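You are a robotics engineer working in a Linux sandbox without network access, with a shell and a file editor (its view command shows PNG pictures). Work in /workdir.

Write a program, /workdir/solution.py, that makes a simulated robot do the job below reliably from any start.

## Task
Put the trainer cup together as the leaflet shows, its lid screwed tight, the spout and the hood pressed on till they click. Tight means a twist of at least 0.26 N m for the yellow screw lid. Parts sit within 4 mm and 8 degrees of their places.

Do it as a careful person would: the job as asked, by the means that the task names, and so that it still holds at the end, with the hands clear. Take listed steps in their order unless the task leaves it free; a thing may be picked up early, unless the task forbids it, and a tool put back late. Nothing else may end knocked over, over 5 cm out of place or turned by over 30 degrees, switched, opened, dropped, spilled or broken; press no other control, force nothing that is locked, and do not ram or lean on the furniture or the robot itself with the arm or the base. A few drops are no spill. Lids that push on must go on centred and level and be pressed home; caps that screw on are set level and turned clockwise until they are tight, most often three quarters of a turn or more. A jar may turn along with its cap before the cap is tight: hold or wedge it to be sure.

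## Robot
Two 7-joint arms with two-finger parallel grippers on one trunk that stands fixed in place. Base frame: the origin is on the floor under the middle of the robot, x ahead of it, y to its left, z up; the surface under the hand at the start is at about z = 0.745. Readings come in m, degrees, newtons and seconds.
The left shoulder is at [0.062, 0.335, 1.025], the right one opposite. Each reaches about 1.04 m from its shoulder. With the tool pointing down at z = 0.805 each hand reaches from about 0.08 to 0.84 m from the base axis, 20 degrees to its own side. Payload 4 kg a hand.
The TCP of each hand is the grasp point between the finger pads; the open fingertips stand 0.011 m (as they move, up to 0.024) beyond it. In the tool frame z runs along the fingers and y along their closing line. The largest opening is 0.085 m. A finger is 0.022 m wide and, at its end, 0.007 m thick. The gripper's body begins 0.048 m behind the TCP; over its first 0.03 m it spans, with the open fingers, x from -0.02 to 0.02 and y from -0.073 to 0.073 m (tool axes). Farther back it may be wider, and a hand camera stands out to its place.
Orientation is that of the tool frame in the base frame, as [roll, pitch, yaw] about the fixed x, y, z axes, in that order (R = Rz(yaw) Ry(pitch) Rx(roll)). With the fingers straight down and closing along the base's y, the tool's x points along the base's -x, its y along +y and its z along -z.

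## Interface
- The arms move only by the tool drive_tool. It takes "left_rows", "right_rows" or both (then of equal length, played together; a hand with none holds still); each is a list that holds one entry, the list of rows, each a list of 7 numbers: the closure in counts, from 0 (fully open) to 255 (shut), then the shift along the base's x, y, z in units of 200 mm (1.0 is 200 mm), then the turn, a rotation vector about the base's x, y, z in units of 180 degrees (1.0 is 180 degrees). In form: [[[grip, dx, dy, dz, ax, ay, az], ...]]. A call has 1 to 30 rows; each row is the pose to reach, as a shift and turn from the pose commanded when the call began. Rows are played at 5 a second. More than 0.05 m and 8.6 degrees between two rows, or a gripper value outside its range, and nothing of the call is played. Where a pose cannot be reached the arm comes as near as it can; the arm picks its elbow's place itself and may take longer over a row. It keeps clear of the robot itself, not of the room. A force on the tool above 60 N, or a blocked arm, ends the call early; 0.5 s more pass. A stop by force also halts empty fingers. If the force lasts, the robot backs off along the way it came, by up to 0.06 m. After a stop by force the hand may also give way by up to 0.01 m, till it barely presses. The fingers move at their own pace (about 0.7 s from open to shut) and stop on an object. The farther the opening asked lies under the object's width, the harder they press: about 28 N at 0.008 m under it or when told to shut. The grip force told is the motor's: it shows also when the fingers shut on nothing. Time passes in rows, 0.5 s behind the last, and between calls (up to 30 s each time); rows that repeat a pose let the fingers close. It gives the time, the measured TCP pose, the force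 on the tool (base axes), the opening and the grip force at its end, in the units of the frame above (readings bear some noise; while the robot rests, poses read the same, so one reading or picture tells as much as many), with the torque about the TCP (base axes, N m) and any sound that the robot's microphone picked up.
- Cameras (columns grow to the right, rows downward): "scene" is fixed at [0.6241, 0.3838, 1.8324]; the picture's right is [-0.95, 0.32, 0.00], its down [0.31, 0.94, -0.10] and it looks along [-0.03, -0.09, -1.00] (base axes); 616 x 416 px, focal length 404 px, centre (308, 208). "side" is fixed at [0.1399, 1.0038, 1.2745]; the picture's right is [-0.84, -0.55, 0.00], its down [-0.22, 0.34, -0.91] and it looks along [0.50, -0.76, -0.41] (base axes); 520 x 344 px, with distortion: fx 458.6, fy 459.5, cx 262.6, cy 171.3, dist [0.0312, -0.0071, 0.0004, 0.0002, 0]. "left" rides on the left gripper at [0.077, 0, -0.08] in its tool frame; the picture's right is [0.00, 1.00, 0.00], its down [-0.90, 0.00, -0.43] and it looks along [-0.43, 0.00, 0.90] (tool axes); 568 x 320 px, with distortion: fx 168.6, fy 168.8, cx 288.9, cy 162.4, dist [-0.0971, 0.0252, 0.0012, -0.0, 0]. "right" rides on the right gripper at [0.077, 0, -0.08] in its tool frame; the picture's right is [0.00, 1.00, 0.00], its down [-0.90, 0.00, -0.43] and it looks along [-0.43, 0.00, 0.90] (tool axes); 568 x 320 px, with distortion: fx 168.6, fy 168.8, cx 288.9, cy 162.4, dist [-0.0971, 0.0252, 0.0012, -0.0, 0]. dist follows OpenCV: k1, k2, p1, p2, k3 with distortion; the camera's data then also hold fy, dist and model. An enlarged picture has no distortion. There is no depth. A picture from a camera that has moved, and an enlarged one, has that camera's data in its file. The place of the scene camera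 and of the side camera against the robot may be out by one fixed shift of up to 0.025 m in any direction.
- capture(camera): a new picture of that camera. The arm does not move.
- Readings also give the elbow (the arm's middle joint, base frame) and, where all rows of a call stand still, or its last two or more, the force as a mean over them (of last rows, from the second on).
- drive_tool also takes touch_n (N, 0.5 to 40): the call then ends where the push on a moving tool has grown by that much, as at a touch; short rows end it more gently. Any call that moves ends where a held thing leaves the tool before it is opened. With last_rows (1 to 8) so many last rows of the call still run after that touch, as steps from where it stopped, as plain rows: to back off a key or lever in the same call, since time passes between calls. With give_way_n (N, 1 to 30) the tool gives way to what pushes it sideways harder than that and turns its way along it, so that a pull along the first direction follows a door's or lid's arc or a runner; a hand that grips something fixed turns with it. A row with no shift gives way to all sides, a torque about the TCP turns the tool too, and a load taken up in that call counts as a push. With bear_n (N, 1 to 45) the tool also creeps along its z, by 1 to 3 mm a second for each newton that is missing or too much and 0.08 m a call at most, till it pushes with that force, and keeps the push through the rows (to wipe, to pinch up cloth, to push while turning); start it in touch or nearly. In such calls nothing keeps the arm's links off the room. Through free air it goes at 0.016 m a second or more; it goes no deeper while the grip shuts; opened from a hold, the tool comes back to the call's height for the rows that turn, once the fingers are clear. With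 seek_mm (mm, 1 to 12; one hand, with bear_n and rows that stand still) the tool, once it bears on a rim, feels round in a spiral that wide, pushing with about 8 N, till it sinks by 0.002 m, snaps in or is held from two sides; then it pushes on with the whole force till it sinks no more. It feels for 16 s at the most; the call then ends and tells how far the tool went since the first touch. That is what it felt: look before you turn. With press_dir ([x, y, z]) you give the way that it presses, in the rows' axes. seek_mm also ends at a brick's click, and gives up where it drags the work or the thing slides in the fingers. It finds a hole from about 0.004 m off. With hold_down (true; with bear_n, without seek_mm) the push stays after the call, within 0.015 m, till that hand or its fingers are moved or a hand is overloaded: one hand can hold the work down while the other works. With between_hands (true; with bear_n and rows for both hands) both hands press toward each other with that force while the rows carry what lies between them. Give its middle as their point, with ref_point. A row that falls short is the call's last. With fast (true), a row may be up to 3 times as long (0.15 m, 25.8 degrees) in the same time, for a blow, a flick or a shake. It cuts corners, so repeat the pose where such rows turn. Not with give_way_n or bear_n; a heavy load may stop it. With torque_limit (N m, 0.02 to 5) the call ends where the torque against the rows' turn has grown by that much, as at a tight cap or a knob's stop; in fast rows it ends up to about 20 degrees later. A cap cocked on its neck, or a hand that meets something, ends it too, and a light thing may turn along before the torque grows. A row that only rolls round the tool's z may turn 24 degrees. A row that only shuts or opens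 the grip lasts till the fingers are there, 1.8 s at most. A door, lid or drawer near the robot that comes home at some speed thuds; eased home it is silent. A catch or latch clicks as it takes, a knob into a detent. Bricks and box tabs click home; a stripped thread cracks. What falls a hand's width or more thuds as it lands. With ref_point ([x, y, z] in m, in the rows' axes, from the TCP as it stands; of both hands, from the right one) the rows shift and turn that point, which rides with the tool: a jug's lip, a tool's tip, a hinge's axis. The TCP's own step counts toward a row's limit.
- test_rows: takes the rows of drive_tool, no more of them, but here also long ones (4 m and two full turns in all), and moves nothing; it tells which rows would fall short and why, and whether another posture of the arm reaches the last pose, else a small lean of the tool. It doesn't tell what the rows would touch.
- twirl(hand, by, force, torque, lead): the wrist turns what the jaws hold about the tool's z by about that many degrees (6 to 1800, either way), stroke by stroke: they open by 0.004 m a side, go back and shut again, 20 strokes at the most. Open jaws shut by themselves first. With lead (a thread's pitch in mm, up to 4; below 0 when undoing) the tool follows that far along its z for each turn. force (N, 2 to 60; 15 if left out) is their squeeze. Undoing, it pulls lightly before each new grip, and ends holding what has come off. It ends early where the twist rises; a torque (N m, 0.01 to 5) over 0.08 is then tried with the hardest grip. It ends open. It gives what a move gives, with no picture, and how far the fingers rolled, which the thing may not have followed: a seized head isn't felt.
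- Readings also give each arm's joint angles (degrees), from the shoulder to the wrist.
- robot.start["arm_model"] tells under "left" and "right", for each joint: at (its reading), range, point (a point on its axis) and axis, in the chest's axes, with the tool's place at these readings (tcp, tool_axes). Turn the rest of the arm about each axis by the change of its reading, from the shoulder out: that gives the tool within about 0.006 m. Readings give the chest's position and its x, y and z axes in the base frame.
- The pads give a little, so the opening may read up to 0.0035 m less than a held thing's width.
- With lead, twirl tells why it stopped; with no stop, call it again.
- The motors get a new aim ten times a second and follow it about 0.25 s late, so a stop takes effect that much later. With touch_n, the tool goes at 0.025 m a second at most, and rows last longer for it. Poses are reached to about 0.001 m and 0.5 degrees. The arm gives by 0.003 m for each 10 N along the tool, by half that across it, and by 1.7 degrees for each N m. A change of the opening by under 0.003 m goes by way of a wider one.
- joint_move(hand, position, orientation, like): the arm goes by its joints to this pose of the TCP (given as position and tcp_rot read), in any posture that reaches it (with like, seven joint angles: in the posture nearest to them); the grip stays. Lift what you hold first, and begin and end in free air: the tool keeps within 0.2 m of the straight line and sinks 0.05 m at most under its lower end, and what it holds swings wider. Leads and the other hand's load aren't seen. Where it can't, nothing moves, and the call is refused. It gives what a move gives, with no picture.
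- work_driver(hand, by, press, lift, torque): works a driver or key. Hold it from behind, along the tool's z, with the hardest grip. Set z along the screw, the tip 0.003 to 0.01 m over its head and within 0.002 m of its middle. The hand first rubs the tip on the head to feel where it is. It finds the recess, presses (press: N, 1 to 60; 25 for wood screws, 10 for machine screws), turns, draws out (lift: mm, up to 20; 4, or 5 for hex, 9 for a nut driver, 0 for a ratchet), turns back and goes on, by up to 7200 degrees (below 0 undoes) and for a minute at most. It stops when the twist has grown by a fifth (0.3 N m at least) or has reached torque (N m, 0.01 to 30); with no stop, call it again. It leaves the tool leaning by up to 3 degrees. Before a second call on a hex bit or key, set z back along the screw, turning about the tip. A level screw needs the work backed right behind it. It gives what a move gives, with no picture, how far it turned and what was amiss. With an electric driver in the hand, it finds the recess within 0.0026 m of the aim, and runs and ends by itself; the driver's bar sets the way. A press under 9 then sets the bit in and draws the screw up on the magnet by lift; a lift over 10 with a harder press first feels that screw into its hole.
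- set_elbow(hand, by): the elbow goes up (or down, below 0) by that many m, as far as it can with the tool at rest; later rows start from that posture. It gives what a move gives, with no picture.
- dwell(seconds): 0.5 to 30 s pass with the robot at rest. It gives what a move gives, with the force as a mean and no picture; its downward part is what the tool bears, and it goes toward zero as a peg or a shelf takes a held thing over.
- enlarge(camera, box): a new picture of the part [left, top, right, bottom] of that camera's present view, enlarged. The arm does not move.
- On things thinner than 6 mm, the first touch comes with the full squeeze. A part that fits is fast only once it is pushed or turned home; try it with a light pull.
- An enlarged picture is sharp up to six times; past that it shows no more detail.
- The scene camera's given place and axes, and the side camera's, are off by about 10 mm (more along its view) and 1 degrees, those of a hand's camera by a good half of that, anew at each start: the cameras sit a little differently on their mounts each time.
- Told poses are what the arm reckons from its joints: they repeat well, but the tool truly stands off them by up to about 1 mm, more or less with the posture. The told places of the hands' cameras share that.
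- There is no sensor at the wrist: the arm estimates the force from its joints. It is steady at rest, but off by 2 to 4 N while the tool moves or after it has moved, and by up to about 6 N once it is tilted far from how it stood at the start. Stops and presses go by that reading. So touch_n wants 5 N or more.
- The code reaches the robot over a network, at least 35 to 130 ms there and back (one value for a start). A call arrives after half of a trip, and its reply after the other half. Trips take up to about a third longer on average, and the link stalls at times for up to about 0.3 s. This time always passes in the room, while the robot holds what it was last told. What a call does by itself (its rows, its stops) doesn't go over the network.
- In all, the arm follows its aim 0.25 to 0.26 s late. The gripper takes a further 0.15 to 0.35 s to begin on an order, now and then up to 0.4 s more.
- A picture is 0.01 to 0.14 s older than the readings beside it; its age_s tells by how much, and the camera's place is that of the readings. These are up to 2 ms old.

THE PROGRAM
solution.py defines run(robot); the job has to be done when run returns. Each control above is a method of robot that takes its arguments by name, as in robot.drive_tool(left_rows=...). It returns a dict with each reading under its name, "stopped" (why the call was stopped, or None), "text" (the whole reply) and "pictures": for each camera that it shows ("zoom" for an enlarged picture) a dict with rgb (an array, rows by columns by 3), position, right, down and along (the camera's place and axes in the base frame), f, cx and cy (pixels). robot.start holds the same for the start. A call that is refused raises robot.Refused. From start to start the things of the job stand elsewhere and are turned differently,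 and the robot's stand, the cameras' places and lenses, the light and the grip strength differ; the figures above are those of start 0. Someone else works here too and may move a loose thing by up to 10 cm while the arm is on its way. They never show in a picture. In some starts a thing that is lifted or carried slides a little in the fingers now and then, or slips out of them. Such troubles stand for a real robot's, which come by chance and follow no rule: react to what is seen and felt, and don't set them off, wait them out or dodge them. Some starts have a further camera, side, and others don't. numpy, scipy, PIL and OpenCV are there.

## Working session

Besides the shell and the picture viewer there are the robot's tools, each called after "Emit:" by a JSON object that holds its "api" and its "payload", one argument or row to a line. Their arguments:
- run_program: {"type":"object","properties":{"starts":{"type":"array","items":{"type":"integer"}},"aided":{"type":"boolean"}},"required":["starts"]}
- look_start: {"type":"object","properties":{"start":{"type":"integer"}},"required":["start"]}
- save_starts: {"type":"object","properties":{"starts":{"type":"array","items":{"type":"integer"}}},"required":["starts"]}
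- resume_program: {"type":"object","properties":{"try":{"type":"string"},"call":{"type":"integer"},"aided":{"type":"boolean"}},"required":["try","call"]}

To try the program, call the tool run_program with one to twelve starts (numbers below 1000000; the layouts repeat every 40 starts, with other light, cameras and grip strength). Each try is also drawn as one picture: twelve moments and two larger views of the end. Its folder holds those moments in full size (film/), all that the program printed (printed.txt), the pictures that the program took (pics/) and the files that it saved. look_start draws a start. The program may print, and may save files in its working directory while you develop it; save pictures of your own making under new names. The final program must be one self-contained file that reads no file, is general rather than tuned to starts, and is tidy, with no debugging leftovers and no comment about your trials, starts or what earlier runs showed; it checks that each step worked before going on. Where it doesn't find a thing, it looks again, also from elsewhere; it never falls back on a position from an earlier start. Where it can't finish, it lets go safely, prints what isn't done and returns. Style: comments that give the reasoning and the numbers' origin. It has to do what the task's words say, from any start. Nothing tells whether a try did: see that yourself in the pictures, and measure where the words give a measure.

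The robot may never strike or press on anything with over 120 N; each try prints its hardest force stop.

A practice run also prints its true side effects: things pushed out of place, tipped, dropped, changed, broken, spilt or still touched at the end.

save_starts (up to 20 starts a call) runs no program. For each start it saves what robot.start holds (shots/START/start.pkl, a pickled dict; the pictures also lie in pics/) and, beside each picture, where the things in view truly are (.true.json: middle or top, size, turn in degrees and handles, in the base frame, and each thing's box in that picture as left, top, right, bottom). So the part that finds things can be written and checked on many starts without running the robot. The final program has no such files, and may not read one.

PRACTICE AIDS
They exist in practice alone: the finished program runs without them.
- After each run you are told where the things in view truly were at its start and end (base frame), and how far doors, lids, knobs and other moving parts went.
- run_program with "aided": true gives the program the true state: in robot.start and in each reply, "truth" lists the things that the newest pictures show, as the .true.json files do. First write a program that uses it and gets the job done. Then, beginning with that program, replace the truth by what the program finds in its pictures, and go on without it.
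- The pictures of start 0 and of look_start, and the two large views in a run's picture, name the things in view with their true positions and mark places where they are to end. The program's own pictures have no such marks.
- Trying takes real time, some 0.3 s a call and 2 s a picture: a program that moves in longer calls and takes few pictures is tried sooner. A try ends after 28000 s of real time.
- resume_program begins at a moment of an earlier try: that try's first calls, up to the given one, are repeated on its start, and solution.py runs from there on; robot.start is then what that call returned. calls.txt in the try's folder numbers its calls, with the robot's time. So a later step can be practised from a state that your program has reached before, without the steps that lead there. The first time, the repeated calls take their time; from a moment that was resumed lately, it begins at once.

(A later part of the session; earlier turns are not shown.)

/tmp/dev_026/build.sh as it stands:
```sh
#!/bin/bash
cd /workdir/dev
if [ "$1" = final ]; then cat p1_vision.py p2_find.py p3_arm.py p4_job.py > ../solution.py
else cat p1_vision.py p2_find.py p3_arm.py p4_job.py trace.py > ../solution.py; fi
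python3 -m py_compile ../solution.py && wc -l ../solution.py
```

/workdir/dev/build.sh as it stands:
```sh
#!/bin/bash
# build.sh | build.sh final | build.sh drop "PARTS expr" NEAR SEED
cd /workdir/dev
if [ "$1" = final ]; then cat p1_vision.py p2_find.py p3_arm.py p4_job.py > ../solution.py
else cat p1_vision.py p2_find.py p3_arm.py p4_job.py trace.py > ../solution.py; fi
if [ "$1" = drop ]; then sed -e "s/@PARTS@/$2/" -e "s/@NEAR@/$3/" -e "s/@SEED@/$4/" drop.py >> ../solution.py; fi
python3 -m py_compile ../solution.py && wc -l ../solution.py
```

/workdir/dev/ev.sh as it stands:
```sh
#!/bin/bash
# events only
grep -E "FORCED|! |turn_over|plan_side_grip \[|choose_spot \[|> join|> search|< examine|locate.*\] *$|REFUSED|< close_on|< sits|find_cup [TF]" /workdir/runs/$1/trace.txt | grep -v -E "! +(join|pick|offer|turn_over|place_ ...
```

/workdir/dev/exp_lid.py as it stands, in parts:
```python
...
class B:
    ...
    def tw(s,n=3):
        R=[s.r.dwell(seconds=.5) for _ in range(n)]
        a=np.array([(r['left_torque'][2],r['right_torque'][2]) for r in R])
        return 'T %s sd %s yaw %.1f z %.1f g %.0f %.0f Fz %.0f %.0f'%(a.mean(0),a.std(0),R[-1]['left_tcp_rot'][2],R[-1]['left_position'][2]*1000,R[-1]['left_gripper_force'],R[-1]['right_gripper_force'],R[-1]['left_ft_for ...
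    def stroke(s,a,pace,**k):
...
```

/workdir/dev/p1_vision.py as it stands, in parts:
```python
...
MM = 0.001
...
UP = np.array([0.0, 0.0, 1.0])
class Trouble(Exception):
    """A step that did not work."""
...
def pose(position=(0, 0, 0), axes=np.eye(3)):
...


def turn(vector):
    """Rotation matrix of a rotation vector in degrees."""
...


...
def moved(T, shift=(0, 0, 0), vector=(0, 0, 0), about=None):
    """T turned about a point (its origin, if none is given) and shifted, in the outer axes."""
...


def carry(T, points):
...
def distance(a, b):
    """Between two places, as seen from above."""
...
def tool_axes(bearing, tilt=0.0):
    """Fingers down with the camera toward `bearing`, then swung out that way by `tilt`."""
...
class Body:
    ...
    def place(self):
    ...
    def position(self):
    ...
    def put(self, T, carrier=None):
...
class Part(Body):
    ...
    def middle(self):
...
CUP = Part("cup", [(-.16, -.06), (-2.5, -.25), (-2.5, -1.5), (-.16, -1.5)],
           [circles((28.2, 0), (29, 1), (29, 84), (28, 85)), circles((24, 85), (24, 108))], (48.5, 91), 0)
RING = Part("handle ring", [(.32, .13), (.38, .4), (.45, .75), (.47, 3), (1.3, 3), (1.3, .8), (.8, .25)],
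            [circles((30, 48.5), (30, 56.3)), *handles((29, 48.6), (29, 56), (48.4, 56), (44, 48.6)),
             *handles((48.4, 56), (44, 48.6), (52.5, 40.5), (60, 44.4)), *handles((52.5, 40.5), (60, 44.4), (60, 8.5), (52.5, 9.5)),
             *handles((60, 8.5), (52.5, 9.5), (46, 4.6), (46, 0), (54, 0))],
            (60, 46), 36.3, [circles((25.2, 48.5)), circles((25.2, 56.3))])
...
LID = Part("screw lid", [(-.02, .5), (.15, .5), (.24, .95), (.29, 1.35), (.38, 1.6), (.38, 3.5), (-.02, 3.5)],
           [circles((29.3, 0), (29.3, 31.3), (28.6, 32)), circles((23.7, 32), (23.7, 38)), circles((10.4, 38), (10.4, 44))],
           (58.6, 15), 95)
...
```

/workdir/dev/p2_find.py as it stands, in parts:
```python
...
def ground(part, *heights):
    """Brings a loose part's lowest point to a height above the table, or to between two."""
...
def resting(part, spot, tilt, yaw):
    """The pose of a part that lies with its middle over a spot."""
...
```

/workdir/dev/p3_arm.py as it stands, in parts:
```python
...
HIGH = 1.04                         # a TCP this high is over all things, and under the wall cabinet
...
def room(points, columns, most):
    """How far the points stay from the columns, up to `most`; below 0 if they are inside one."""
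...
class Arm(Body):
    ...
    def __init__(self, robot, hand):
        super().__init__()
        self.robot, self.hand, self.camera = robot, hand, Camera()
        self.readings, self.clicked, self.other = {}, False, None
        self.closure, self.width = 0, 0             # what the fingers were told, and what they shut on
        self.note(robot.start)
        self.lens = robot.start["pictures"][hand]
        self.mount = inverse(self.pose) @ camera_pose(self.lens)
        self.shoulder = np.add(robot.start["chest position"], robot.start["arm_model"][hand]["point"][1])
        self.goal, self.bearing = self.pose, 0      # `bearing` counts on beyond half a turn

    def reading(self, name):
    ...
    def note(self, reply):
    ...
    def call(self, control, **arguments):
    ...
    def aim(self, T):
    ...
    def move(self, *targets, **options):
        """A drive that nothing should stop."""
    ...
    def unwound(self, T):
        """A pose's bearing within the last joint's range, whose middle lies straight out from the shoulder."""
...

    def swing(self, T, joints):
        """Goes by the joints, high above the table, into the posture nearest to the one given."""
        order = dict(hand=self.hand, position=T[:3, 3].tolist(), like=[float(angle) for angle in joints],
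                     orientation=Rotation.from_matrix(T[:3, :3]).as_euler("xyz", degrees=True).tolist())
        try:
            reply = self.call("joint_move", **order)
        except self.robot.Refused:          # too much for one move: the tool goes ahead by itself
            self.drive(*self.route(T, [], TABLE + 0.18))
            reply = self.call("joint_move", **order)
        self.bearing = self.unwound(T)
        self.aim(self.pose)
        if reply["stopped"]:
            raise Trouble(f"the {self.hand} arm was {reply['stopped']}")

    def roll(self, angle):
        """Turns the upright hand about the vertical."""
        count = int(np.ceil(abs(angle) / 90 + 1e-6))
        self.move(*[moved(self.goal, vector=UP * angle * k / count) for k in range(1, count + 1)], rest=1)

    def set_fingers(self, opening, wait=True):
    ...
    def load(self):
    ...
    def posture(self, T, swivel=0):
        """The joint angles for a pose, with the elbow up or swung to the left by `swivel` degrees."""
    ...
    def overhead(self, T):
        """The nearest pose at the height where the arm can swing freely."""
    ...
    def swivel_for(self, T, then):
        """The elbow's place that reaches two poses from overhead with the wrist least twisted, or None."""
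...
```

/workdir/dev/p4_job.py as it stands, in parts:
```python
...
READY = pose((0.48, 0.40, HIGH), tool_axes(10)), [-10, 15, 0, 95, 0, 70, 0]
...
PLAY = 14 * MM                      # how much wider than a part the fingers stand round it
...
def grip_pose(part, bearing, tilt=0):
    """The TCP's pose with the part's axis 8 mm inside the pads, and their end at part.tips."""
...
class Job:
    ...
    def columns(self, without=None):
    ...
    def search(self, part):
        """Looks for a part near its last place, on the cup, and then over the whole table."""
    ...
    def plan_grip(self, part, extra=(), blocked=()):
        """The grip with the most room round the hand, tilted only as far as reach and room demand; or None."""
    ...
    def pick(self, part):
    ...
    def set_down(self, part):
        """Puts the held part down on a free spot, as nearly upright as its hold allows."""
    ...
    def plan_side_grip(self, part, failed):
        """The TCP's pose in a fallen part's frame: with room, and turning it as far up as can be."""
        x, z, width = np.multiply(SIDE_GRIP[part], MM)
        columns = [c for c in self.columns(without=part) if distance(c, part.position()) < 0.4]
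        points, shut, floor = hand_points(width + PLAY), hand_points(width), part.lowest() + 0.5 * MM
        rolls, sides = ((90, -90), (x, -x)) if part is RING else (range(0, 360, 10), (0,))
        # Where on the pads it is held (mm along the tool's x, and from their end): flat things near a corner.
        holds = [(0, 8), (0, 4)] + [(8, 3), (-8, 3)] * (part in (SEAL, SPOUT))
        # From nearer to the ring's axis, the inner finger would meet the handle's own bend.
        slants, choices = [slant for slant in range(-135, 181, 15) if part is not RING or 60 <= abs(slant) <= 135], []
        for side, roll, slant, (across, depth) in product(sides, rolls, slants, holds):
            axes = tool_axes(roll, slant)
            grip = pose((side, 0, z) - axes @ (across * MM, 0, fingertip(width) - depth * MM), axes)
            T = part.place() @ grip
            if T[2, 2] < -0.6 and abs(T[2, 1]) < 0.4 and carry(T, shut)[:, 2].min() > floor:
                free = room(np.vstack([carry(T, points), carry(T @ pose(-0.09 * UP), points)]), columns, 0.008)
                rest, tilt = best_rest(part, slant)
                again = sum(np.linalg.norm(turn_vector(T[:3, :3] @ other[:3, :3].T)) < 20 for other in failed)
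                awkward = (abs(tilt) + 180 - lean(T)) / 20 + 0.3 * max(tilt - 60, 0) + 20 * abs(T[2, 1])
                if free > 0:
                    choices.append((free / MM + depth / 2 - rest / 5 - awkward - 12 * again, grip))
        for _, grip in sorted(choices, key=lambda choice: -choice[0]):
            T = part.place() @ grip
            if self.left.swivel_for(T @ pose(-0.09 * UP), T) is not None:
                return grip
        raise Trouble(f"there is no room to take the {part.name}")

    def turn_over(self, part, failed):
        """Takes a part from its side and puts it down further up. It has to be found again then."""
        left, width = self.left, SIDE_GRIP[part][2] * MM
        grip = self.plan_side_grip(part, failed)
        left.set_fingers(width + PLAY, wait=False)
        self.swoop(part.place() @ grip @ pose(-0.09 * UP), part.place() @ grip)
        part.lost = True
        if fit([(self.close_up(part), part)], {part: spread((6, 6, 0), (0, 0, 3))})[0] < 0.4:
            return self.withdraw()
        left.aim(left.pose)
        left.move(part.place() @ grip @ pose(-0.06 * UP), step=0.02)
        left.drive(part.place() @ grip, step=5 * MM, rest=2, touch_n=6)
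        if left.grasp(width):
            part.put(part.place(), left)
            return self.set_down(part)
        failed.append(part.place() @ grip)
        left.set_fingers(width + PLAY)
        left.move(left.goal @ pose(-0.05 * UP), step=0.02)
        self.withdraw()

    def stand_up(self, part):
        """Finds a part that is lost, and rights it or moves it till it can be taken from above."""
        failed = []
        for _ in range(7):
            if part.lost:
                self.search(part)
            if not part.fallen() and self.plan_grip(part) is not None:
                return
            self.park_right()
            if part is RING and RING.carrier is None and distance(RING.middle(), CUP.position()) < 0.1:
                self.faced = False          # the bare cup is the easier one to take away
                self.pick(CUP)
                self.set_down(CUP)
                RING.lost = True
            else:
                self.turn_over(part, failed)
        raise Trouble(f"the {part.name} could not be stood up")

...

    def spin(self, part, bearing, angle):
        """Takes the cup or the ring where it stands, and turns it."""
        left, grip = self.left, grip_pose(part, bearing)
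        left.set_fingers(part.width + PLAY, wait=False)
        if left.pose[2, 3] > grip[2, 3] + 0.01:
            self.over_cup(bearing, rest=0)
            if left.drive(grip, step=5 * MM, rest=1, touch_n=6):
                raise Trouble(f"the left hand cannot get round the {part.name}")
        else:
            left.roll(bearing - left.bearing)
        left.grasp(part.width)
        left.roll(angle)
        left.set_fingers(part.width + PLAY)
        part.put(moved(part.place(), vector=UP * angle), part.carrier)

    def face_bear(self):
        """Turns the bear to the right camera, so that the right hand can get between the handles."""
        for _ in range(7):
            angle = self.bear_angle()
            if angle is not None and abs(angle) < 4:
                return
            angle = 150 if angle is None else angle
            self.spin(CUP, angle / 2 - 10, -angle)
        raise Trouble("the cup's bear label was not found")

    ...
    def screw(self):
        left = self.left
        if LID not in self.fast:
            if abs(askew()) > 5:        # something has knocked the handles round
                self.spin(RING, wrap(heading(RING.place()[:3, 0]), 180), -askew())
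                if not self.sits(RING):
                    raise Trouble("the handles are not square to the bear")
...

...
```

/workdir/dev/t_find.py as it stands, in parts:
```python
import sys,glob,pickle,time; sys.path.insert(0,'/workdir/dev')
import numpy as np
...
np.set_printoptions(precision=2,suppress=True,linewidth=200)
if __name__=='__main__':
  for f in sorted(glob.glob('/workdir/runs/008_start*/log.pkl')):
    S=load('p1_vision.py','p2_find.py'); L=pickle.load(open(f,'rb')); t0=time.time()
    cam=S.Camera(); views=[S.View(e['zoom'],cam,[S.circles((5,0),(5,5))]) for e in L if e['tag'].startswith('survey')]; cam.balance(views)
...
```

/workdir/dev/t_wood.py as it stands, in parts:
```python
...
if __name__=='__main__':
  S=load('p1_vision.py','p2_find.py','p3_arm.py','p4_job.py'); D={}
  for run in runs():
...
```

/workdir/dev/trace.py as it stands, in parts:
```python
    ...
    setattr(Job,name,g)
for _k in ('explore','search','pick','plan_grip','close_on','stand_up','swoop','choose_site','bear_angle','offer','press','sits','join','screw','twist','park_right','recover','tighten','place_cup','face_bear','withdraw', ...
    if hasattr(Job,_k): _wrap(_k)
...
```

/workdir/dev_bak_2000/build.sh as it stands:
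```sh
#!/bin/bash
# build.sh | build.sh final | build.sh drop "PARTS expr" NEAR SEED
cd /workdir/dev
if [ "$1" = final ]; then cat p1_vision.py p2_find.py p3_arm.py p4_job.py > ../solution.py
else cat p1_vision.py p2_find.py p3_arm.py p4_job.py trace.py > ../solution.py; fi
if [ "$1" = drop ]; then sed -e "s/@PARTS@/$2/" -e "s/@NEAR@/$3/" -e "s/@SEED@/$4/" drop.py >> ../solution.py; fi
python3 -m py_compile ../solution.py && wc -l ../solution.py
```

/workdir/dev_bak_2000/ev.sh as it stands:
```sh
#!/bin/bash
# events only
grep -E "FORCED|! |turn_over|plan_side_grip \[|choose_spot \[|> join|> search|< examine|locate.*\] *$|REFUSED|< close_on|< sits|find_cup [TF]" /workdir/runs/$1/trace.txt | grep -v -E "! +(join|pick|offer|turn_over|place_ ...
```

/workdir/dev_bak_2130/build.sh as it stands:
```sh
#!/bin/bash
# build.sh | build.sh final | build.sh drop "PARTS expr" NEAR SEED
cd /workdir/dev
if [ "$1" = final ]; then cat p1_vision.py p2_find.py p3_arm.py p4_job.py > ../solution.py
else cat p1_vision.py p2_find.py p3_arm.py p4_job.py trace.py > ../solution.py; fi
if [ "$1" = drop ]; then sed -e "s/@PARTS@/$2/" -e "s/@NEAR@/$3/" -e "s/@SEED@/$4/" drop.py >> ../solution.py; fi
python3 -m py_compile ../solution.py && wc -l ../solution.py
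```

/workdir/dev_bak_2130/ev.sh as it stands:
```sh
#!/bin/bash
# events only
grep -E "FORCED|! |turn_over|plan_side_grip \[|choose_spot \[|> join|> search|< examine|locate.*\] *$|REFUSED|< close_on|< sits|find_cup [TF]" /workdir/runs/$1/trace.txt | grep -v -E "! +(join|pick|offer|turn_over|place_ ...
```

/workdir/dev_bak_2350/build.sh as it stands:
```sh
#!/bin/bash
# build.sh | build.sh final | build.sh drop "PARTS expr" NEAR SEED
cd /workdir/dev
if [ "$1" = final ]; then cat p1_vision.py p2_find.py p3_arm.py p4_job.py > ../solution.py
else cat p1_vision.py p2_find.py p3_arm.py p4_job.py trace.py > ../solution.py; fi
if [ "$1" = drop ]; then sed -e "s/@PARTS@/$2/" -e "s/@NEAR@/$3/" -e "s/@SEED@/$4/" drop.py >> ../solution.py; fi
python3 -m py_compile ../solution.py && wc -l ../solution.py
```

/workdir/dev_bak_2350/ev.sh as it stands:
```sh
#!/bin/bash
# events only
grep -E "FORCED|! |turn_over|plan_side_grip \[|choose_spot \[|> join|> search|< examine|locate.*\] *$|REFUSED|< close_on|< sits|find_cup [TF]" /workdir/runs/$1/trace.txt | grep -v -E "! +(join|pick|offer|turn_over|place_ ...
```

```bash
cd /workdir && cat > dev/t_joint.py <<'E'
"""offline: how far the tool strays in joint moves that were played or refused"""
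import sys,re; sys.path.insert(0,'/workdir/dev')
from t_find import *
np.set_printoptions(precision=0,suppress=True,linewidth=200)
S=load('p1_vision.py','p2_find.py','p3_arm.py','p4_job.py')
class R: start=pickle.load(open('/workdir/shots/1/start.pkl','rb'))
J=S.Job(R); L=J.left; M=R.start['arm_model']['left']
def fk(q):
    T=np.eye(4)
    for a,p,ax in zip(np.subtract(q,M['at']),M['point'],M['axis']): T=T@S.moved(np.eye(4),vector=np.multiply(ax,a),about=np.array(p))
    return S.carry(T,M['tcp'])+R.start['chest position']
def stray(a,b):
    P=np.array([fk(a+(b-a)*t) for t in np.linspace(0,1,21)]); d=P[-1]-P[0]
    t=np.clip((P-P[0])@d/max(d@d,1e-9),0,1); off=np.linalg.norm(P-P[0]-t[:,None]*d,axis=1).max()
    return round(off*1000),round((min(P[0,2],P[-1,2])-P[:,2].min())*1000),round(np.hypot(*P[:,:2].T).min()*1000)
def qof(l): return np.array(re.search(r' q \[([^]]*)\]',l).group(1).split(),float)
def Tof(s):
    m=re.findall(r'\[([^]]*)\] b(-?\d+) t(-?\d+)',s); return [S.pose(np.array(a.split(),float)/1000,S.tool_axes(int(b),int(t))) for a,b,t in m]
if __name__=='__main__':
  ok=[]
  for f in sorted(glob.glob('/workdir/runs/04[01]*/trace.txt')):
    q=None; sw=None
    for l in open(f):
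        if '> swoop' in l: sw=Tof(l)
        if '> withdraw' in l: sw=None
        if '. joint l' in l and q is not None: ok.append((stray(q,qof(l)),q,qof(l),f[-13:-10]))
        if 'REFUSED joint' in l:
            if sw:
                s=L.swivel_for(*sw); b=L.posture(L.overhead(sw[0]),s or 0)
            else: b=np.array(S.READY[1])
            print(f[-13:-10],'refused',stray(q,b),q,b,'via ready',stray(q,np.array(S.READY[1])),stray(np.array(S.READY[1]),b))
        if re.search(r'\. \w+ l ',l): q=qof(l)
  print(len(ok))
  for k in (0,1): 
    for o in sorted(ok,key=lambda o:-o[0][k])[:8]: print(*o)
E
python3 dev/t_joint.py | awk '!s[$0]++'
```

```text
Traceback (most recent call last):
  File "/workdir/dev/t_joint.py", line 29, in <module>
    s=L.swivel_for(*sw); b=L.posture(L.overhead(sw[0]),s or 0)
TypeError: Arm.swivel_for() missing 1 required positional argument: 'then'
```

```bash
cd /workdir && sed -i 's/s=L.swivel_for(\*sw);/s=L.swivel_for(sw[0],sw[-1]);/' dev/t_joint.py && python3 dev/t_joint.py | awk '!s[$0]++' | sed -e 's/  */ /g' -e 's/\[ /[/g' -e 's/\.//g'
```

```text
123 refused (34, 21, 359) [-8 16 3 88 -1 75 0] [65 12 -0 112 31 89 -141] via ready (0, 0, 608) (31, 11, 359)
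126 refused (38, 30, 528) [-1 7 2 100 -7 71 -101] [-78 47 -34 73 -23 104 127] via ready (2, 0, 528) (34, 24, 608)
129 refused (59, 11, 454) [81 -37 76 125 -6 46 76] [-45 39 -38 76 -12 101 128] via ready (67, 0, 454) (32, 14, 558)
129 refused (86, 41, 514) [151 -13 113 120 59 76 55] [-45 39 -38 76 -12 101 128] via ready (57, 0, 559) (32, 14, 558)
129 refused (41, 0, 558) [147 -10 111 118 56 76 60] [-10 15 0 95 0 70 0] via ready (41, 0, 558) (0, 0, 608)
129 refused (108, 0, 605) [138 -20 138 89 13 76 -10] [-10 15 0 95 0 70 0] via ready (108, 0, 605) (0, 0, 608)
129 refused (94, 0, 605) [137 -19 138 86 13 80 -10] [-10 15 0 95 0 70 0] via ready (94, 0, 605) (0, 0, 608)
129 refused (103, 0, 606) [139 -19 140 89 13 76 -10] [-10 15 0 95 0 70 0] via ready (103, 0, 606) (0, 0, 608)
129 refused (96, 0, 606) [138 -19 139 86 13 79 -10] [-10 15 0 95 0 70 0] via ready (96, 0, 606) (0, 0, 608)
129 refused (108, 0, 606) [138 -20 138 89 14 76 -11] [-10 15 0 95 0 70 0] via ready (108, 0, 606) (0, 0, 608)
129 refused (95, 0, 605) [138 -19 139 86 13 80 -10] [-10 15 0 95 0 70 0] via ready (95, 0, 605) (0, 0, 608)
129 refused (106, 0, 606) [138 -20 138 88 14 77 -11] [-10 15 0 95 0 70 0] via ready (106, 0, 606) (0, 0, 608)
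130 refused (58, 53, 435) [-6 -4 9 116 -21 73 -134] [-75 58 -62 91 -17 92 115] via ready (4, 0, 435) (91, 69, 525)
130 refused (32, 0, 519) [-86 -12 -87 110 8 62 133] [-72 61 -60 81 -17 99 114] via ready (37, 0, 521) (76, 61, 556)
130 refused (206, 0, 494) [-176 -42 -117 84 -37 116 175] [-72 61 -60 81 -17 99 114] via ready (153, 0, 513) (76, 61, 556)
131 refused (22, 19, 514) [-6 4 3 104 -7 72 -86] [-36 37 -0 85 -22 114 158] via ready (1, 0, 522) (33, 19, 530)
131 refused (208, 0, 447) [104 -69 90 87 10 106 99] [-36 37 -0 85 -22 114 158] via ready (180, 0, 520) (33, 19, 530)
131 refused (25, 17, 424) [70 -20 89 121 -20 72 -78] [-52 35 -41 84 -10 99 131] via ready (30, 0, 424) (32, 17, 533)
133 refused (44, 40, 495) [-7 2 4 106 -7 72 -88] [-73 35 -43 99 -21 95 133] via ready (2, 0, 517) (52, 35, 503)
133 refused (167, 3, 443) [91 -74 78 101 13 90 81] [-73 35 -43 99 -21 95 133] via ready (163, 0, 510) (52, 35, 503)
134 refused (68, 52, 608) [-56 49 -69 81 1 67 80] [-10 15 0 95 0 70 0] via ready (68, 52, 608) (0, 0, 608)
135 refused (100, 90, 468) [54 -17 64 116 -3 72 -141] [-75 58 -62 91 -17 92 115] via ready (30, 0, 468) (91, 69, 525)
135 refused (301, 12, 369) [109 -107 48 93 30 100 51] [-75 58 -62 91 -17 92 115] via ready (263, 0, 468) (91, 69, 525)
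135 refused (64, 56, 530) [-20 16 2 92 -16 85 -35] [-75 58 -62 90 -17 93 115] via ready (7, 0, 564) (90, 68, 529)
490
(269, 0, 419) [116 -79 63 86 31 110 72] [-53 36 -42 84 -9 99 132] 131
(257, 0, 464) [110 -104 47 92 28 100 50] [-10 17 0 88 0 75 0] 135
(189, 185, 499) [60 36 33 77 21 91 63] [-98 46 -81 117 -20 47 98] 135
(181, 0, 503) [-17 35 -35 73 -5 95 -56] [77 -71 89 124 -4 40 86] 135
(176, 0, 514) [104 -67 89 86 8 108 97] [-9 17 1 88 0 76 0] 131
(167, 161, 552) [26 41 30 55 4 90 73] [-98 46 -81 117 -20 48 97] 135
(164, 0, 511) [91 -72 77 99 11 92 80] [-9 17 1 88 0 75 0] 133
(159, 0, 565) [72 -71 90 119 -4 50 89] [-9 17 1 88 0 76 0] 135
(133, 117, 584) [21 27 -8 86 34 33 136] [-62 44 -38 82 -22 99 128] 122
(120, 116, 664) [21 36 37 68 3 93 75] [-81 58 -60 69 -8 97 108] 128
(110, 108, 476) [65 26 40 85 9 83 106] [-61 56 -63 77 -3 106 117] 122
(98, 97, 559) [-103 47 -80 115 -17 54 99] [-10 17 0 88 0 76 0] 135
(93, 93, 568) [-103 46 -78 114 -19 55 101] [-11 17 -2 87 0 76 -1] 135
(94, 93, 561) [-103 46 -79 115 -18 54 100] [-10 17 -1 88 0 76 0] 135
```

```bash
cd /workdir && python3 - <<'E'
import pickle,numpy as np
s=pickle.load(open('/workdir/shots/1/start.pkl','rb'))
m=s['arm_model']['left']; print({k:m[k] for k in m if k not in('at','range','point','axis')}, s['left_tcp_rot'], s['chest axes'])
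p='dev/p3_arm.py'; s=open(p).read()
old=s[s.index('    def swing(self, T, joints):'):s.index('    def roll(self, angle):')]
new='''    def axes_at(self, joints):
        """The tool's axes at these joint angles, by the robot's own model of the arm."""
        model = self.robot.start["arm_model"][self.hand]
        turns = [turn(np.multiply(axis, angle - at)) for axis, angle, at in zip(model["axis"], joints, model["at"])]
        return np.linalg.multi_dot(turns + [np.transpose(model["tool_axes"])])

    def swing(self, T, joints, halvings=3):
        """Goes by the joints, high above the table, into the posture nearest to the one given."""
        try:
            reply = self.call("joint_move", hand=self.hand, position=T[:3, 3].tolist(), like=list(map(float, joints)),
                              orientation=Rotation.from_matrix(T[:3, :3]).as_euler("xyz", degrees=True).tolist())
        except self.robot.Refused:          # too much for one move, so it goes in two
            if not halvings:
                raise
            between = np.add(self.reading("joint angles"), joints) / 2
            self.swing(self.overhead(pose((self.pose + T)[:3, 3] / 2, self.axes_at(between))), between, halvings - 1)
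            return self.swing(T, joints, halvings - 1)
        self.bearing = self.unwound(T)
        self.aim(self.pose)
        if reply["stopped"]:
            raise Trouble(f"the {self.hand} arm was {reply['stopped']}")

'''
open(p,'w').write(s.replace(old,new))
E
cat > dev/exp_swing.py <<'E'

import pickle
def run(robot):
    class R:
        start=pickle.load(open('/workdir/shots/1/start.pkl','rb')); Refused=robot.Refused
        def joint_move(s,**k):
            try: r=robot.joint_move(**k)
            except robot.Refused as e: print(' X',end=''); raise
            print(' ok%s'%np.round(r['left_joint angles']).astype(int).tolist(),end=''); return r
    J=Job(R()); L=J.left; L.note(robot.start); L.aim(L.pose)
    A=lambda x,y,b,t: pose((x,y,HIGH),tool_axes(b,t))
    for T,q in [(A(.432,.36,-120,45),[-45,39,-38,76,-12,101,128]),(A(.432,.359,-120,45),[151,-13,113,120,59,76,55]),READY,
                (A(.321,.288,135,0),[-6,-4,9,116,-21,73,-134]),(A(.382,.381,-100,75),[-75,58,-62,91,-17,92,115]),READY,
                (A(.391,.346,90,0),[-6,4,3,104,-7,72,-86]),(A(.339,.407,-120,60),[-36,37,0,85,-22,114,158]),READY,
                (A(.382,.381,-100,75),[-75,58,-62,91,-17,92,115]),READY]:
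        try: L.swing(T,q)
        except Exception as e: print('FAIL',e,end='')
        print()
E
cat dev/p1_vision.py dev/p2_find.py dev/p3_arm.py dev/p4_job.py dev/exp_swing.py > solution.py; cat > /tmp/ax.py <<'E'
import sys; sys.path.insert(0,'/workdir/dev')
from t_joint import *
np.set_printoptions(precision=2)
print(L.axes_at([-10,15,0,95,0,70,0]),S.READY[0][:3,:3]); print(L.axes_at([-75,58,-62,91,-17,92,115]),S.tool_axes(-100,75))
E
python3 /tmp/ax.py
```

```text
{'slides': [False, False, False, False, False, False, False], 'tcp': [0.4267, 0.337, 0.0734], 'tool_axes': [[-1.0, 0.0009, -0.0026], [0.0009, 1.0, -0.0005], [0.0026, -0.0005, -1.0]]} [-180.0, 0.2, -180.0] [[1.0, 0.0004, 0.0], [-0.0004, 1.0, 0.0], [0.0, 0.0, 1.0]]
[[ 0.98  0.17  0.  ]
 [ 0.17 -0.98  0.  ]
 [ 0.   -0.   -1.  ]] [[ 0.98  0.17  0.  ]
 [ 0.17 -0.98  0.  ]
 [ 0.    0.   -1.  ]]
[[-0.03 -0.99 -0.16]
 [-0.26  0.16 -0.95]
 [ 0.96  0.01 -0.27]] [[-0.04 -0.98 -0.17]
 [-0.25  0.17 -0.95]
 [ 0.97  0.   -0.26]]
```

Emit:
{"api": "resume_program", "payload": {
  "try": "041_start129",
  "call": 54
}}

```text
start 129: the program ran to its end; ended at 190 s after 21 calls; force stops 0; side effects: none; picture: runs/042_start129/film.png
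truly, at the start (base frame, m): blue trainer cup middle [0.708, 0.204, 0.799], turned -70.0 degrees; orange handle ring middle [0.635, 0.315, 0.773], turned -167.0 degrees; green fruit basket middle [0.603, 0.41, 0.78], turned -92.0 degrees; white inner straw middle [0.706, 0.4, 0.813], turned 90.0 degrees; pink seal ring middle [0.596, 0.177, 0.751], turned 77.0 degrees; yellow screw lid middle [0.631, -0.005, 0.771], turned -129.0 degrees; teal spout middle [0.518, 0.045, 0.763], turned -159.0 degrees; purple hood middle [0.651, -0.114, 0.768], turned -122.0 degrees; cream tray middle [0.661, 0.445, 0.764], turned -90.0 degrees
truly, at the end (base frame, m): blue trainer cup middle [0.384, 0.296, 0.774], turned 178.0 degrees; orange handle ring middle [0.638, 0.327, 0.773], turned -180.0 degrees; green fruit basket middle [0.603, 0.41, 0.78], turned -92.0 degrees; white inner straw middle [0.706, 0.4, 0.813], turned 90.0 degrees; pink seal ring middle [0.596, 0.177, 0.751], turned 77.0 degrees; yellow screw lid middle [0.631, -0.005, 0.771], turned -129.0 degrees; teal spout middle [0.518, 0.045, 0.763], turned -159.0 degrees; purple hood middle [0.651, -0.114, 0.768], turned -122.0 degrees; cream tray middle [0.661, 0.445, 0.764], turned -90.0 degrees
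 X ok[22, 2, 28, 107, -11, 67, 108] ok[-45, 40, -38, 76, -11, 100, 129]
 X ok[45, 22, 35, 95, 21, 81, 95] X ok[82, 20, 68, 113, 30, 60, 79] X ok[90, 13, 71, 119, 39, 56, 70] XFAIL it found no way there; nothing moved
 ok[-9, 17, 1, 87, 0, 76, 0]
 ok[2, -5, -6, 112, -1, 72, -143]
 X ok[-46, 26, -43, 92, -5, 95, -16] ok[-75, 59, -62, 90, -16, 93, 116]
 ok[-10, 17, -1, 88, 0, 76, -1]
 ok[2, 4, 6, 104, 0, 72, -86]
 ok[3, 3, 4, 105, 2, 71, -78]FAIL the left arm was stopped (left hand): the held thing left the tool; the commanded pose is now the measured one
 ok[-9, 17, 0, 88, 0, 76, -1]
 ok[-75, 60, -62, 90, -16, 93, 116]
 ok[-10, 17, 0, 88, 0, 76, 0]
```

```bash
cd /workdir; W=200 dev/ev.sh 041_start132 | tail -22 | cut -c1-170; cat /tmp/sg.py; ls runs/041_start132/film
```

```text
 269.4 #156 > search fruit basket
 277.1 #162 locate fruit basket 0.90 [370. 270.1 765.3] lean 86 err[0.4 -0.8 0.4] tilt 86.1/85 [0.339, 0.264, 0.767]
 290.4 #170 locate fruit basket 0.87 [371.2 270.4 767. ] lean 86 err[1.6 -0.6 2.1] tilt 86.2/85 [0.339, 0.264, 0.767]
 296.4 #173 > turn_over fruit basket
 296.4 #173 ! plan_side_grip Trouble('there is no room to take the fruit basket')
 296.4 #173 ! stand_up Trouble('there is no room to take the fruit basket')
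 301.7 #180 < find_cup True
 301.7 #180 > join fruit basket
 301.7 #180 > turn_over fruit basket
 301.7 #180 ! plan_side_grip Trouble('there is no room to take the fruit basket')
 301.7 #180 ! stand_up Trouble('there is no room to take the fruit basket')
 309.3 #187 < find_cup True
 309.3 #187 > join fruit basket
 309.3 #187 > turn_over fruit basket
 309.3 #187 ! plan_side_grip Trouble('there is no room to take the fruit basket')
 309.3 #187 ! stand_up Trouble('there is no room to take the fruit basket')
 317.0 #194 < find_cup True
 317.0 #194 > join fruit basket
 317.0 #194 > turn_over fruit basket
 317.0 #194 ! plan_side_grip Trouble('there is no room to take the fruit basket')
 317.0 #194 ! stand_up Trouble('there is no room to take the fruit basket')
 324.7 #201 < find_cup True
import sys; sys.path.insert(0,'/workdir/dev')
from t_find import *
S=load('p1_vision.py','p2_find.py','p3_arm.py','p4_job.py')
class R: start=pickle.load(open('/workdir/shots/1/start.pkl','rb'))
J=S.Job(R)
for part,tilt in ((S.SEAL,180),(S.SEAL,90),(S.RING,66),(S.RING,180),(S.LID,180),(S.LID,90),(S.CUP,90),(S.BASKET,180),(S.BASKET,85),(S.SPOUT,111),(S.STRAW,95)):
  out=''
  for spot,yaw in (((.45,.3),0),((.3,.2),100),((.65,0),200),((.7,.6),300),((.25,.1),45),((.75,.3),140)):
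    part.put(S.resting(part,np.array([*spot,0]),tilt,yaw)); t=time.time()
    try:
        g=J.plan_side_grip(part,[]); sl=S.slant_of(S.inverse(g)); out+=' | sl%4.0f t%3.0f ->%s'%(sl,180-S.lean(part.place()@g),np.round(S.best_rest(part,sl)))
    except S.Trouble as e: out+=' | none'
  print(part.name,tilt,out,'%.1fs'%(time.time()-t))
00_0s.png
01_19s.png
02_44s.png
03_65s.png
04_83s.png
05_103s.png
06_133s.png
07_159s.png
08_199s.png
09_234s.png
10_282s.png
11_325s.png
```

View /workdir/runs/041_start132/film/11_325s.png

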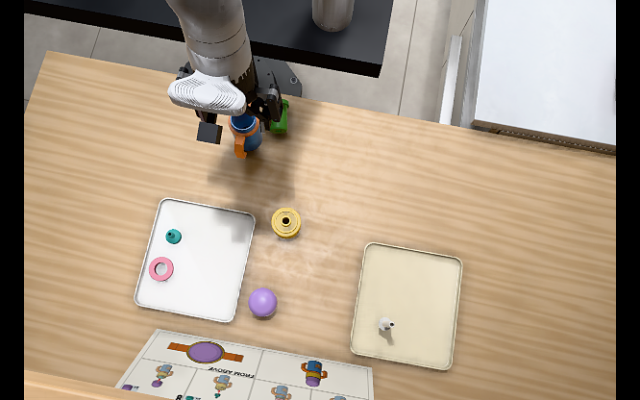

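```bash
cd /workdir && cat > /tmp/sg2.py <<'E'
import sys; sys.path.insert(0,'/workdir/dev')
from t_shape import *
S=load('p1_vision.py','p2_find.py','p3_arm.py','p4_job.py')
class R: start=pickle.load(open('/workdir/shots/1/start.pkl','rb'))
J=S.Job(R); rng=np.random.default_rng(0); P=S.PARTS
# how often there is no way to take a part that lies near the stack
for idx,tilts in ((2,(0,85,180)),(3,(95,)),(4,(0,180)),(5,(0,90,180)),(6,(0,111)),(7,(0,90,180))):
    part=P[idx]
    for p in P: p.known=False; p.carrier=None
    S.CUP.put(S.pose((.36,.21,.745))); S.CUP.known=True
    for p in P[1:idx]: p.put(S.pose((.36,.21,.745+p.seat)),S.CUP); p.known=True
    part.known=True; out=part.name
    for tilt in tilts:
        out+=' | %d:'%tilt
        for lo,hi in ((.03,.07),(.07,.10),(.10,.14)):
            n=ok=0
            while n<8:
                r,a=rng.uniform(lo,hi),rng.uniform(0,6.28); part.put(S.resting(part,np.array([.36+r*np.cos(a),.21+r*np.sin(a),0]),tilt,rng.uniform(0,360))); S.ground(part,0)
                pts=S.carry(part.place(),part.points)
                if np.hypot(pts[:,0]-.36,pts[:,1]-.21).min()<.03 or S.room(pts[pts[:,2]>.78],J.columns(without=part),1)<-.003 or part is S.STRAW and abs(np.cross(part.place()[:3,2],part.position()-(.36,.21,0))[2])<.035: continue
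                n+=1
                try: ok+=(tilt==0 and J.plan_grip(part) is not None) or J.plan_side_grip(part,[]) is not None
                except S.Trouble: pass
            out+=' %d'%ok
    print(out,flush=True)
E
time python3 /tmp/sg2.py
```

```text
fruit basket | 0: 8 8 8 | 85: 3 8 8 | 180: 8 8 8
straw | 95: 0 6 8
seal ring | 0: 7 7 8 | 180: 5 8 8
screw lid | 0: 8 8 8 | 90: 6 8 8 | 180: 8 7 8
spout | 0: 8 7 8 | 111: 6 6 8
hood | 0: 7 8 8 | 90: 4 7 7 | 180: 8 8 8
real	0m44.023s
user	0m43.865s
sys	0m0.072s
```

```bash
cd /workdir && python3 - <<'E'
p='dev/p4_job.py'; s=open(p).read()
def rep(a,b):
    global s
    assert s.count(a)==1,(s.count(a),a); s=s.replace(a,b)
rep('''        """The TCP's pose in a fallen part's frame: with room, and turning it as far up as can be."""''',
    '''        """The TCP's pose in a fallen part's frame: with room, and turning it as far up as can be; or None."""''')
rep('''                return grip
        raise Trouble(f"there is no room to take the {part.name}")

    def turn_over(self, part, failed):
''','''                return grip
        return None

    def turn_over(self, part, grip, failed):
''')
rep('''        grip = self.plan_side_grip(part, failed)
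        left.set_fingers(width + PLAY, wait=False)
''','''        left.set_fingers(width + PLAY, wait=False)
''')
rep('''            if part is RING and RING.carrier is None and distance(RING.middle(), CUP.position()) < 0.1:
                self.faced = False          # the bare cup is the easier one to take away
                self.pick(CUP)
                self.set_down(CUP)
                RING.lost = True
            else:
                self.turn_over(part, failed)
''','''            grip, aside = self.plan_side_grip(part, failed), CUP.position() - part.middle()
            by_cup = part is not CUP and part.carrier is None and np.hypot(*aside[:2]) < 0.11
            if by_cup and part is RING:
                self.faced = False          # the bare cup is the easier one to take away
                self.pick(CUP)
                self.set_down(CUP)
            elif grip is not None:
                self.turn_over(part, grip, failed)
            elif by_cup and RING in self.seated:
                self.adjust(LID if LID in self.fast else CUP, 0, slide=np.copysign(0.07, aside[1]))
            else:
                raise Trouble(f"there is no room to take the {part.name}")
            part.lost = True
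''')
rep('''    def spin(self, part, bearing, angle):
        """Takes the cup or the ring where it stands, and turns it."""
        left, grip = self.left, grip_pose(part, bearing)
''','''    def adjust(self, part, bearing, angle=0, slide=0):
        """Takes hold of a part where it stands, and turns it, or slides the whole cup along y by it."""
        left, grip = self.left, grip_pose(part, bearing)
        if part is CUP and RING in self.seated:     # the ring covers the foot of the neck
            grip = moved(grip, UP * 4 * MM)
''')
rep('''        left.roll(angle)
        left.set_fingers(part.width + PLAY)
        part.put(moved(part.place(), vector=UP * angle), part.carrier)
''','''        left.move(moved(left.goal, (0, slide, 0)), step=0.012) if slide else left.roll(angle)
        left.set_fingers(part.width + PLAY)
        part.put(moved(part.place(), vector=UP * angle), part.carrier)
        CUP.put(moved(CUP.place(), (0, slide, 0)))
''')
rep('self.spin(CUP, angle / 2 - 10, -angle)','self.adjust(CUP, angle / 2 - 10, -angle)')
rep('self.spin(RING, wrap','self.adjust(RING, wrap')
open(p,'w').write(s)
p='dev/trace.py'; s=open(p).read()
rep("'choose_spot'):","'choose_spot','adjust'):")
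open(p,'w').write(s)
E
dev/build.sh; grep -n "FORCED" runs/041_start132/trace.txt
```

```text
1786 ../solution.py
55:  49.1 #25    FORCED DROP cup [680.3 403.3 881.8]
174: 158.5 #87     FORCED DROP handle ring [439.7 331.1 835.5]
292: 252.8 #147    FORCED DROP fruit basket [425.7 273.5 904.4]
```

```bash
cd /workdir && dev/build.sh drop "['fruit basket','screw lid','hood']" 1 3 && cat >> solution.py <<'E'
_psg=Job.plan_side_grip; _once=set()
def _psg1(s,part,failed):
    if part not in _once and distance(part.middle(),CUP.position())<.11: _once.add(part); return None
    return _psg(s,part,failed)
Job.plan_side_grip=_psg1
E
python3 -m py_compile solution.py
```

```text
1820 ../solution.py
```

Emit:
{"api": "run_program", "payload": {
  "starts": [136,137,138],
  "aided": true
}}

```text
start 136: the program ran to its end; ended at 861 s after 498 calls; force stops 0; side effects: none; picture: runs/043_start136/film.png
truly, at the start (base frame, m): blue trainer cup middle [0.576, 0.175, 0.799], turned -141.0 degrees; orange handle ring middle [0.451, 0.371, 0.775], turned 176.0 degrees; green fruit basket middle [0.567, 0.3, 0.777], turned -101.0 degrees; white inner straw middle [0.606, 0.4, 0.813], turned 90.0 degrees; pink seal ring middle [0.614, 0.05, 0.755], turned -29.0 degrees; yellow screw lid middle [0.523, -0.063, 0.771], turned 32.0 degrees; teal spout middle [0.416, 0.088, 0.763], turned -114.0 degrees; purple hood middle [0.452, 0.265, 0.768], turned -53.0 degrees; cream tray middle [0.561, 0.445, 0.764], turned -90.0 degrees; white tray middle [0.564, -0.001, 0.751], turned -91.0 degrees; trainer cup leaflet middle [0.795, 0.212, 0.878], turned -90.0 degrees
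truly, at the end (base frame, m): blue trainer cup middle [0.283, 0.285, 0.799], turned -13.0 degrees; orange handle ring middle [0.283, 0.286, 0.809], turned 167.0 degrees; green fruit basket middle [0.283, 0.285, 0.83], turned -10.0 degrees; white inner straw middle [0.283, 0.285, 0.817], turned 70.0 degrees; pink seal ring middle [0.283, 0.285, 0.862], turned 23.0 degrees; yellow screw lid middle [0.283, 0.285, 0.862], turned -94.0 degrees; teal spout middle [0.283, 0.285, 0.89], turned -78.0 degrees; purple hood middle [0.283, 0.285, 0.895], turned -26.0 degrees; cream tray middle [0.561, 0.445, 0.764], turned -90.0 degrees; trainer cup leaflet middle [0.795, 0.212, 0.878], turned -90.0 degrees
While putting on the fruit basket: the left hand was stopped (forced drop of fruit basket).
While putting on the screw lid: the left hand was stopped (forced drop of screw lid).
While putting on the hood: the left hand was stopped (forced drop of hood).
The trainer cup is together.
real 1689 cpu 51

start 137: the program ran to its end; ended at 616 s after 380 calls; force stops 0; side effects: trainer lid on the floor; picture: runs/043_start137/film.png
truly, at the start (base frame, m): blue trainer cup middle [0.552, 0.255, 0.799], turned -80.0 degrees; orange handle ring middle [0.453, 0.48, 0.775], turned 65.0 degrees; green fruit basket middle [0.556, 0.588, 0.777], turned -65.0 degrees; white inner straw middle [0.606, 0.4, 0.813], turned 90.0 degrees; pink seal ring middle [0.417, -0.013, 0.751], turned 100.0 degrees; yellow screw lid middle [0.615, -0.028, 0.771], turned 134.0 degrees; teal spout middle [0.55, 0.151, 0.763], turned 139.0 degrees; purple hood middle [0.465, 0.271, 0.768], turned -64.0 degrees; cream tray middle [0.561, 0.445, 0.764], turned -90.0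 degrees; white tray middle [0.561, 0.015, 0.751], turned -90.0 degrees; trainer cup leaflet middle [0.794, 0.238, 0.878], turned -91.0 degrees
truly, at the end (base frame, m): blue trainer cup middle [0.281, 0.209, 0.799], turned 1.0 degrees; orange handle ring middle [0.281, 0.209, 0.809], turned 2.0 degrees; green fruit basket middle [0.28, 0.209, 0.83], turned 36.0 degrees; white inner straw middle [0.28, 0.208, 0.817], turned 82.0 degrees; pink seal ring middle [0.28, 0.208, 0.862], turned 115.0 degrees; yellow screw lid middle [0.744, -0.573, 0.022], turned 94.0 degrees; teal spout middle [0.55, 0.151, 0.763], turned 139.0 degrees; purple hood middle [0.465, 0.271, 0.768], turned -64.0 degrees; cream tray middle [0.561, 0.445, 0.764], turned -90.0 degrees; white tray middle [0.561, 0.015, 0.751], turned -90.0 degrees
While putting on the fruit basket: the left hand was stopped (forced drop of fruit basket).
While putting on the screw lid: the left hand was stopped (forced drop of screw lid).
While putting on the screw lid: the screw lid is nowhere to be seen.
While putting on the screw lid: the screw lid is nowhere to be seen.
While putting on the screw lid: the screw lid is nowhere to be seen.
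While putting on the screw lid: the screw lid is nowhere to be seen.
Not done: putting on the screw lid, tightening the lid, putting on the spout, putting on the hood
real 893 cpu 38

start 138: the program ran to its end; ended at 1202 s after 710 calls; force stops 0; side effects: none; picture: runs/043_start138/film.png
truly, at the start (base frame, m): blue trainer cup middle [0.576, 0.204, 0.799], turned 106.0 degrees; orange handle ring middle [0.452, 0.377, 0.775], turned 44.0 degrees; green fruit basket middle [0.5, 0.493, 0.78], turned -55.0 degrees; white inner straw middle [0.63, 0.436, 0.813], turned 88.0 degrees; pink seal ring middle [0.559, -0.104, 0.754], turned -27.0 degrees; yellow screw lid middle [0.682, -0.033, 0.771], turned -53.0 degrees; teal spout middle [0.583, 0.305, 0.763], turned -53.0 degrees; purple hood middle [0.536, 0.054, 0.772], turned -90.0 degrees; cream tray middle [0.586, 0.482, 0.764], turned -92.0 degrees; white tray middle [0.611, 0.015, 0.751], turned -90.0 degrees
truly, at the end (base frame, m): blue trainer cup middle [0.335, 0.207, 0.799], turned -12.0 degrees; orange handle ring middle [0.335, 0.208, 0.809], turned -12.0 degrees; green fruit basket middle [0.336, 0.207, 0.83], turned -140.0 degrees; white inner straw middle [0.336, 0.207, 0.817], turned 65.0 degrees; pink seal ring middle [0.335, 0.207, 0.862], turned -48.0 degrees; yellow screw lid middle [0.335, 0.207, 0.862], turned -132.0 degrees; teal spout middle [0.335, 0.207, 0.89], turned -54.0 degrees; purple hood middle [0.335, 0.207, 0.895], turned 54.0 degrees; cream tray middle [0.586, 0.482, 0.764], turned -92.0 degrees; trainer cup leaflet middle [0.842, 0.239, 0.878], turned -90.0 degrees
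While standing the cup: the left hand was stopped in row 3 (left hand): the held thing left the tool; the commanded pose is now the measured one.
While putting on the fruit basket: the left hand was stopped (forced drop of fruit basket).
While putting on the screw lid: the left hand was stopped (forced drop of screw lid).
While putting on the screw lid: the screw lid is nowhere to be seen.
While putting on the screw lid: the screw lid is nowhere to be seen.
While putting on the hood: the left hand was stopped (forced drop of hood).
The trainer cup is together.
real 2246 cpu 94
```

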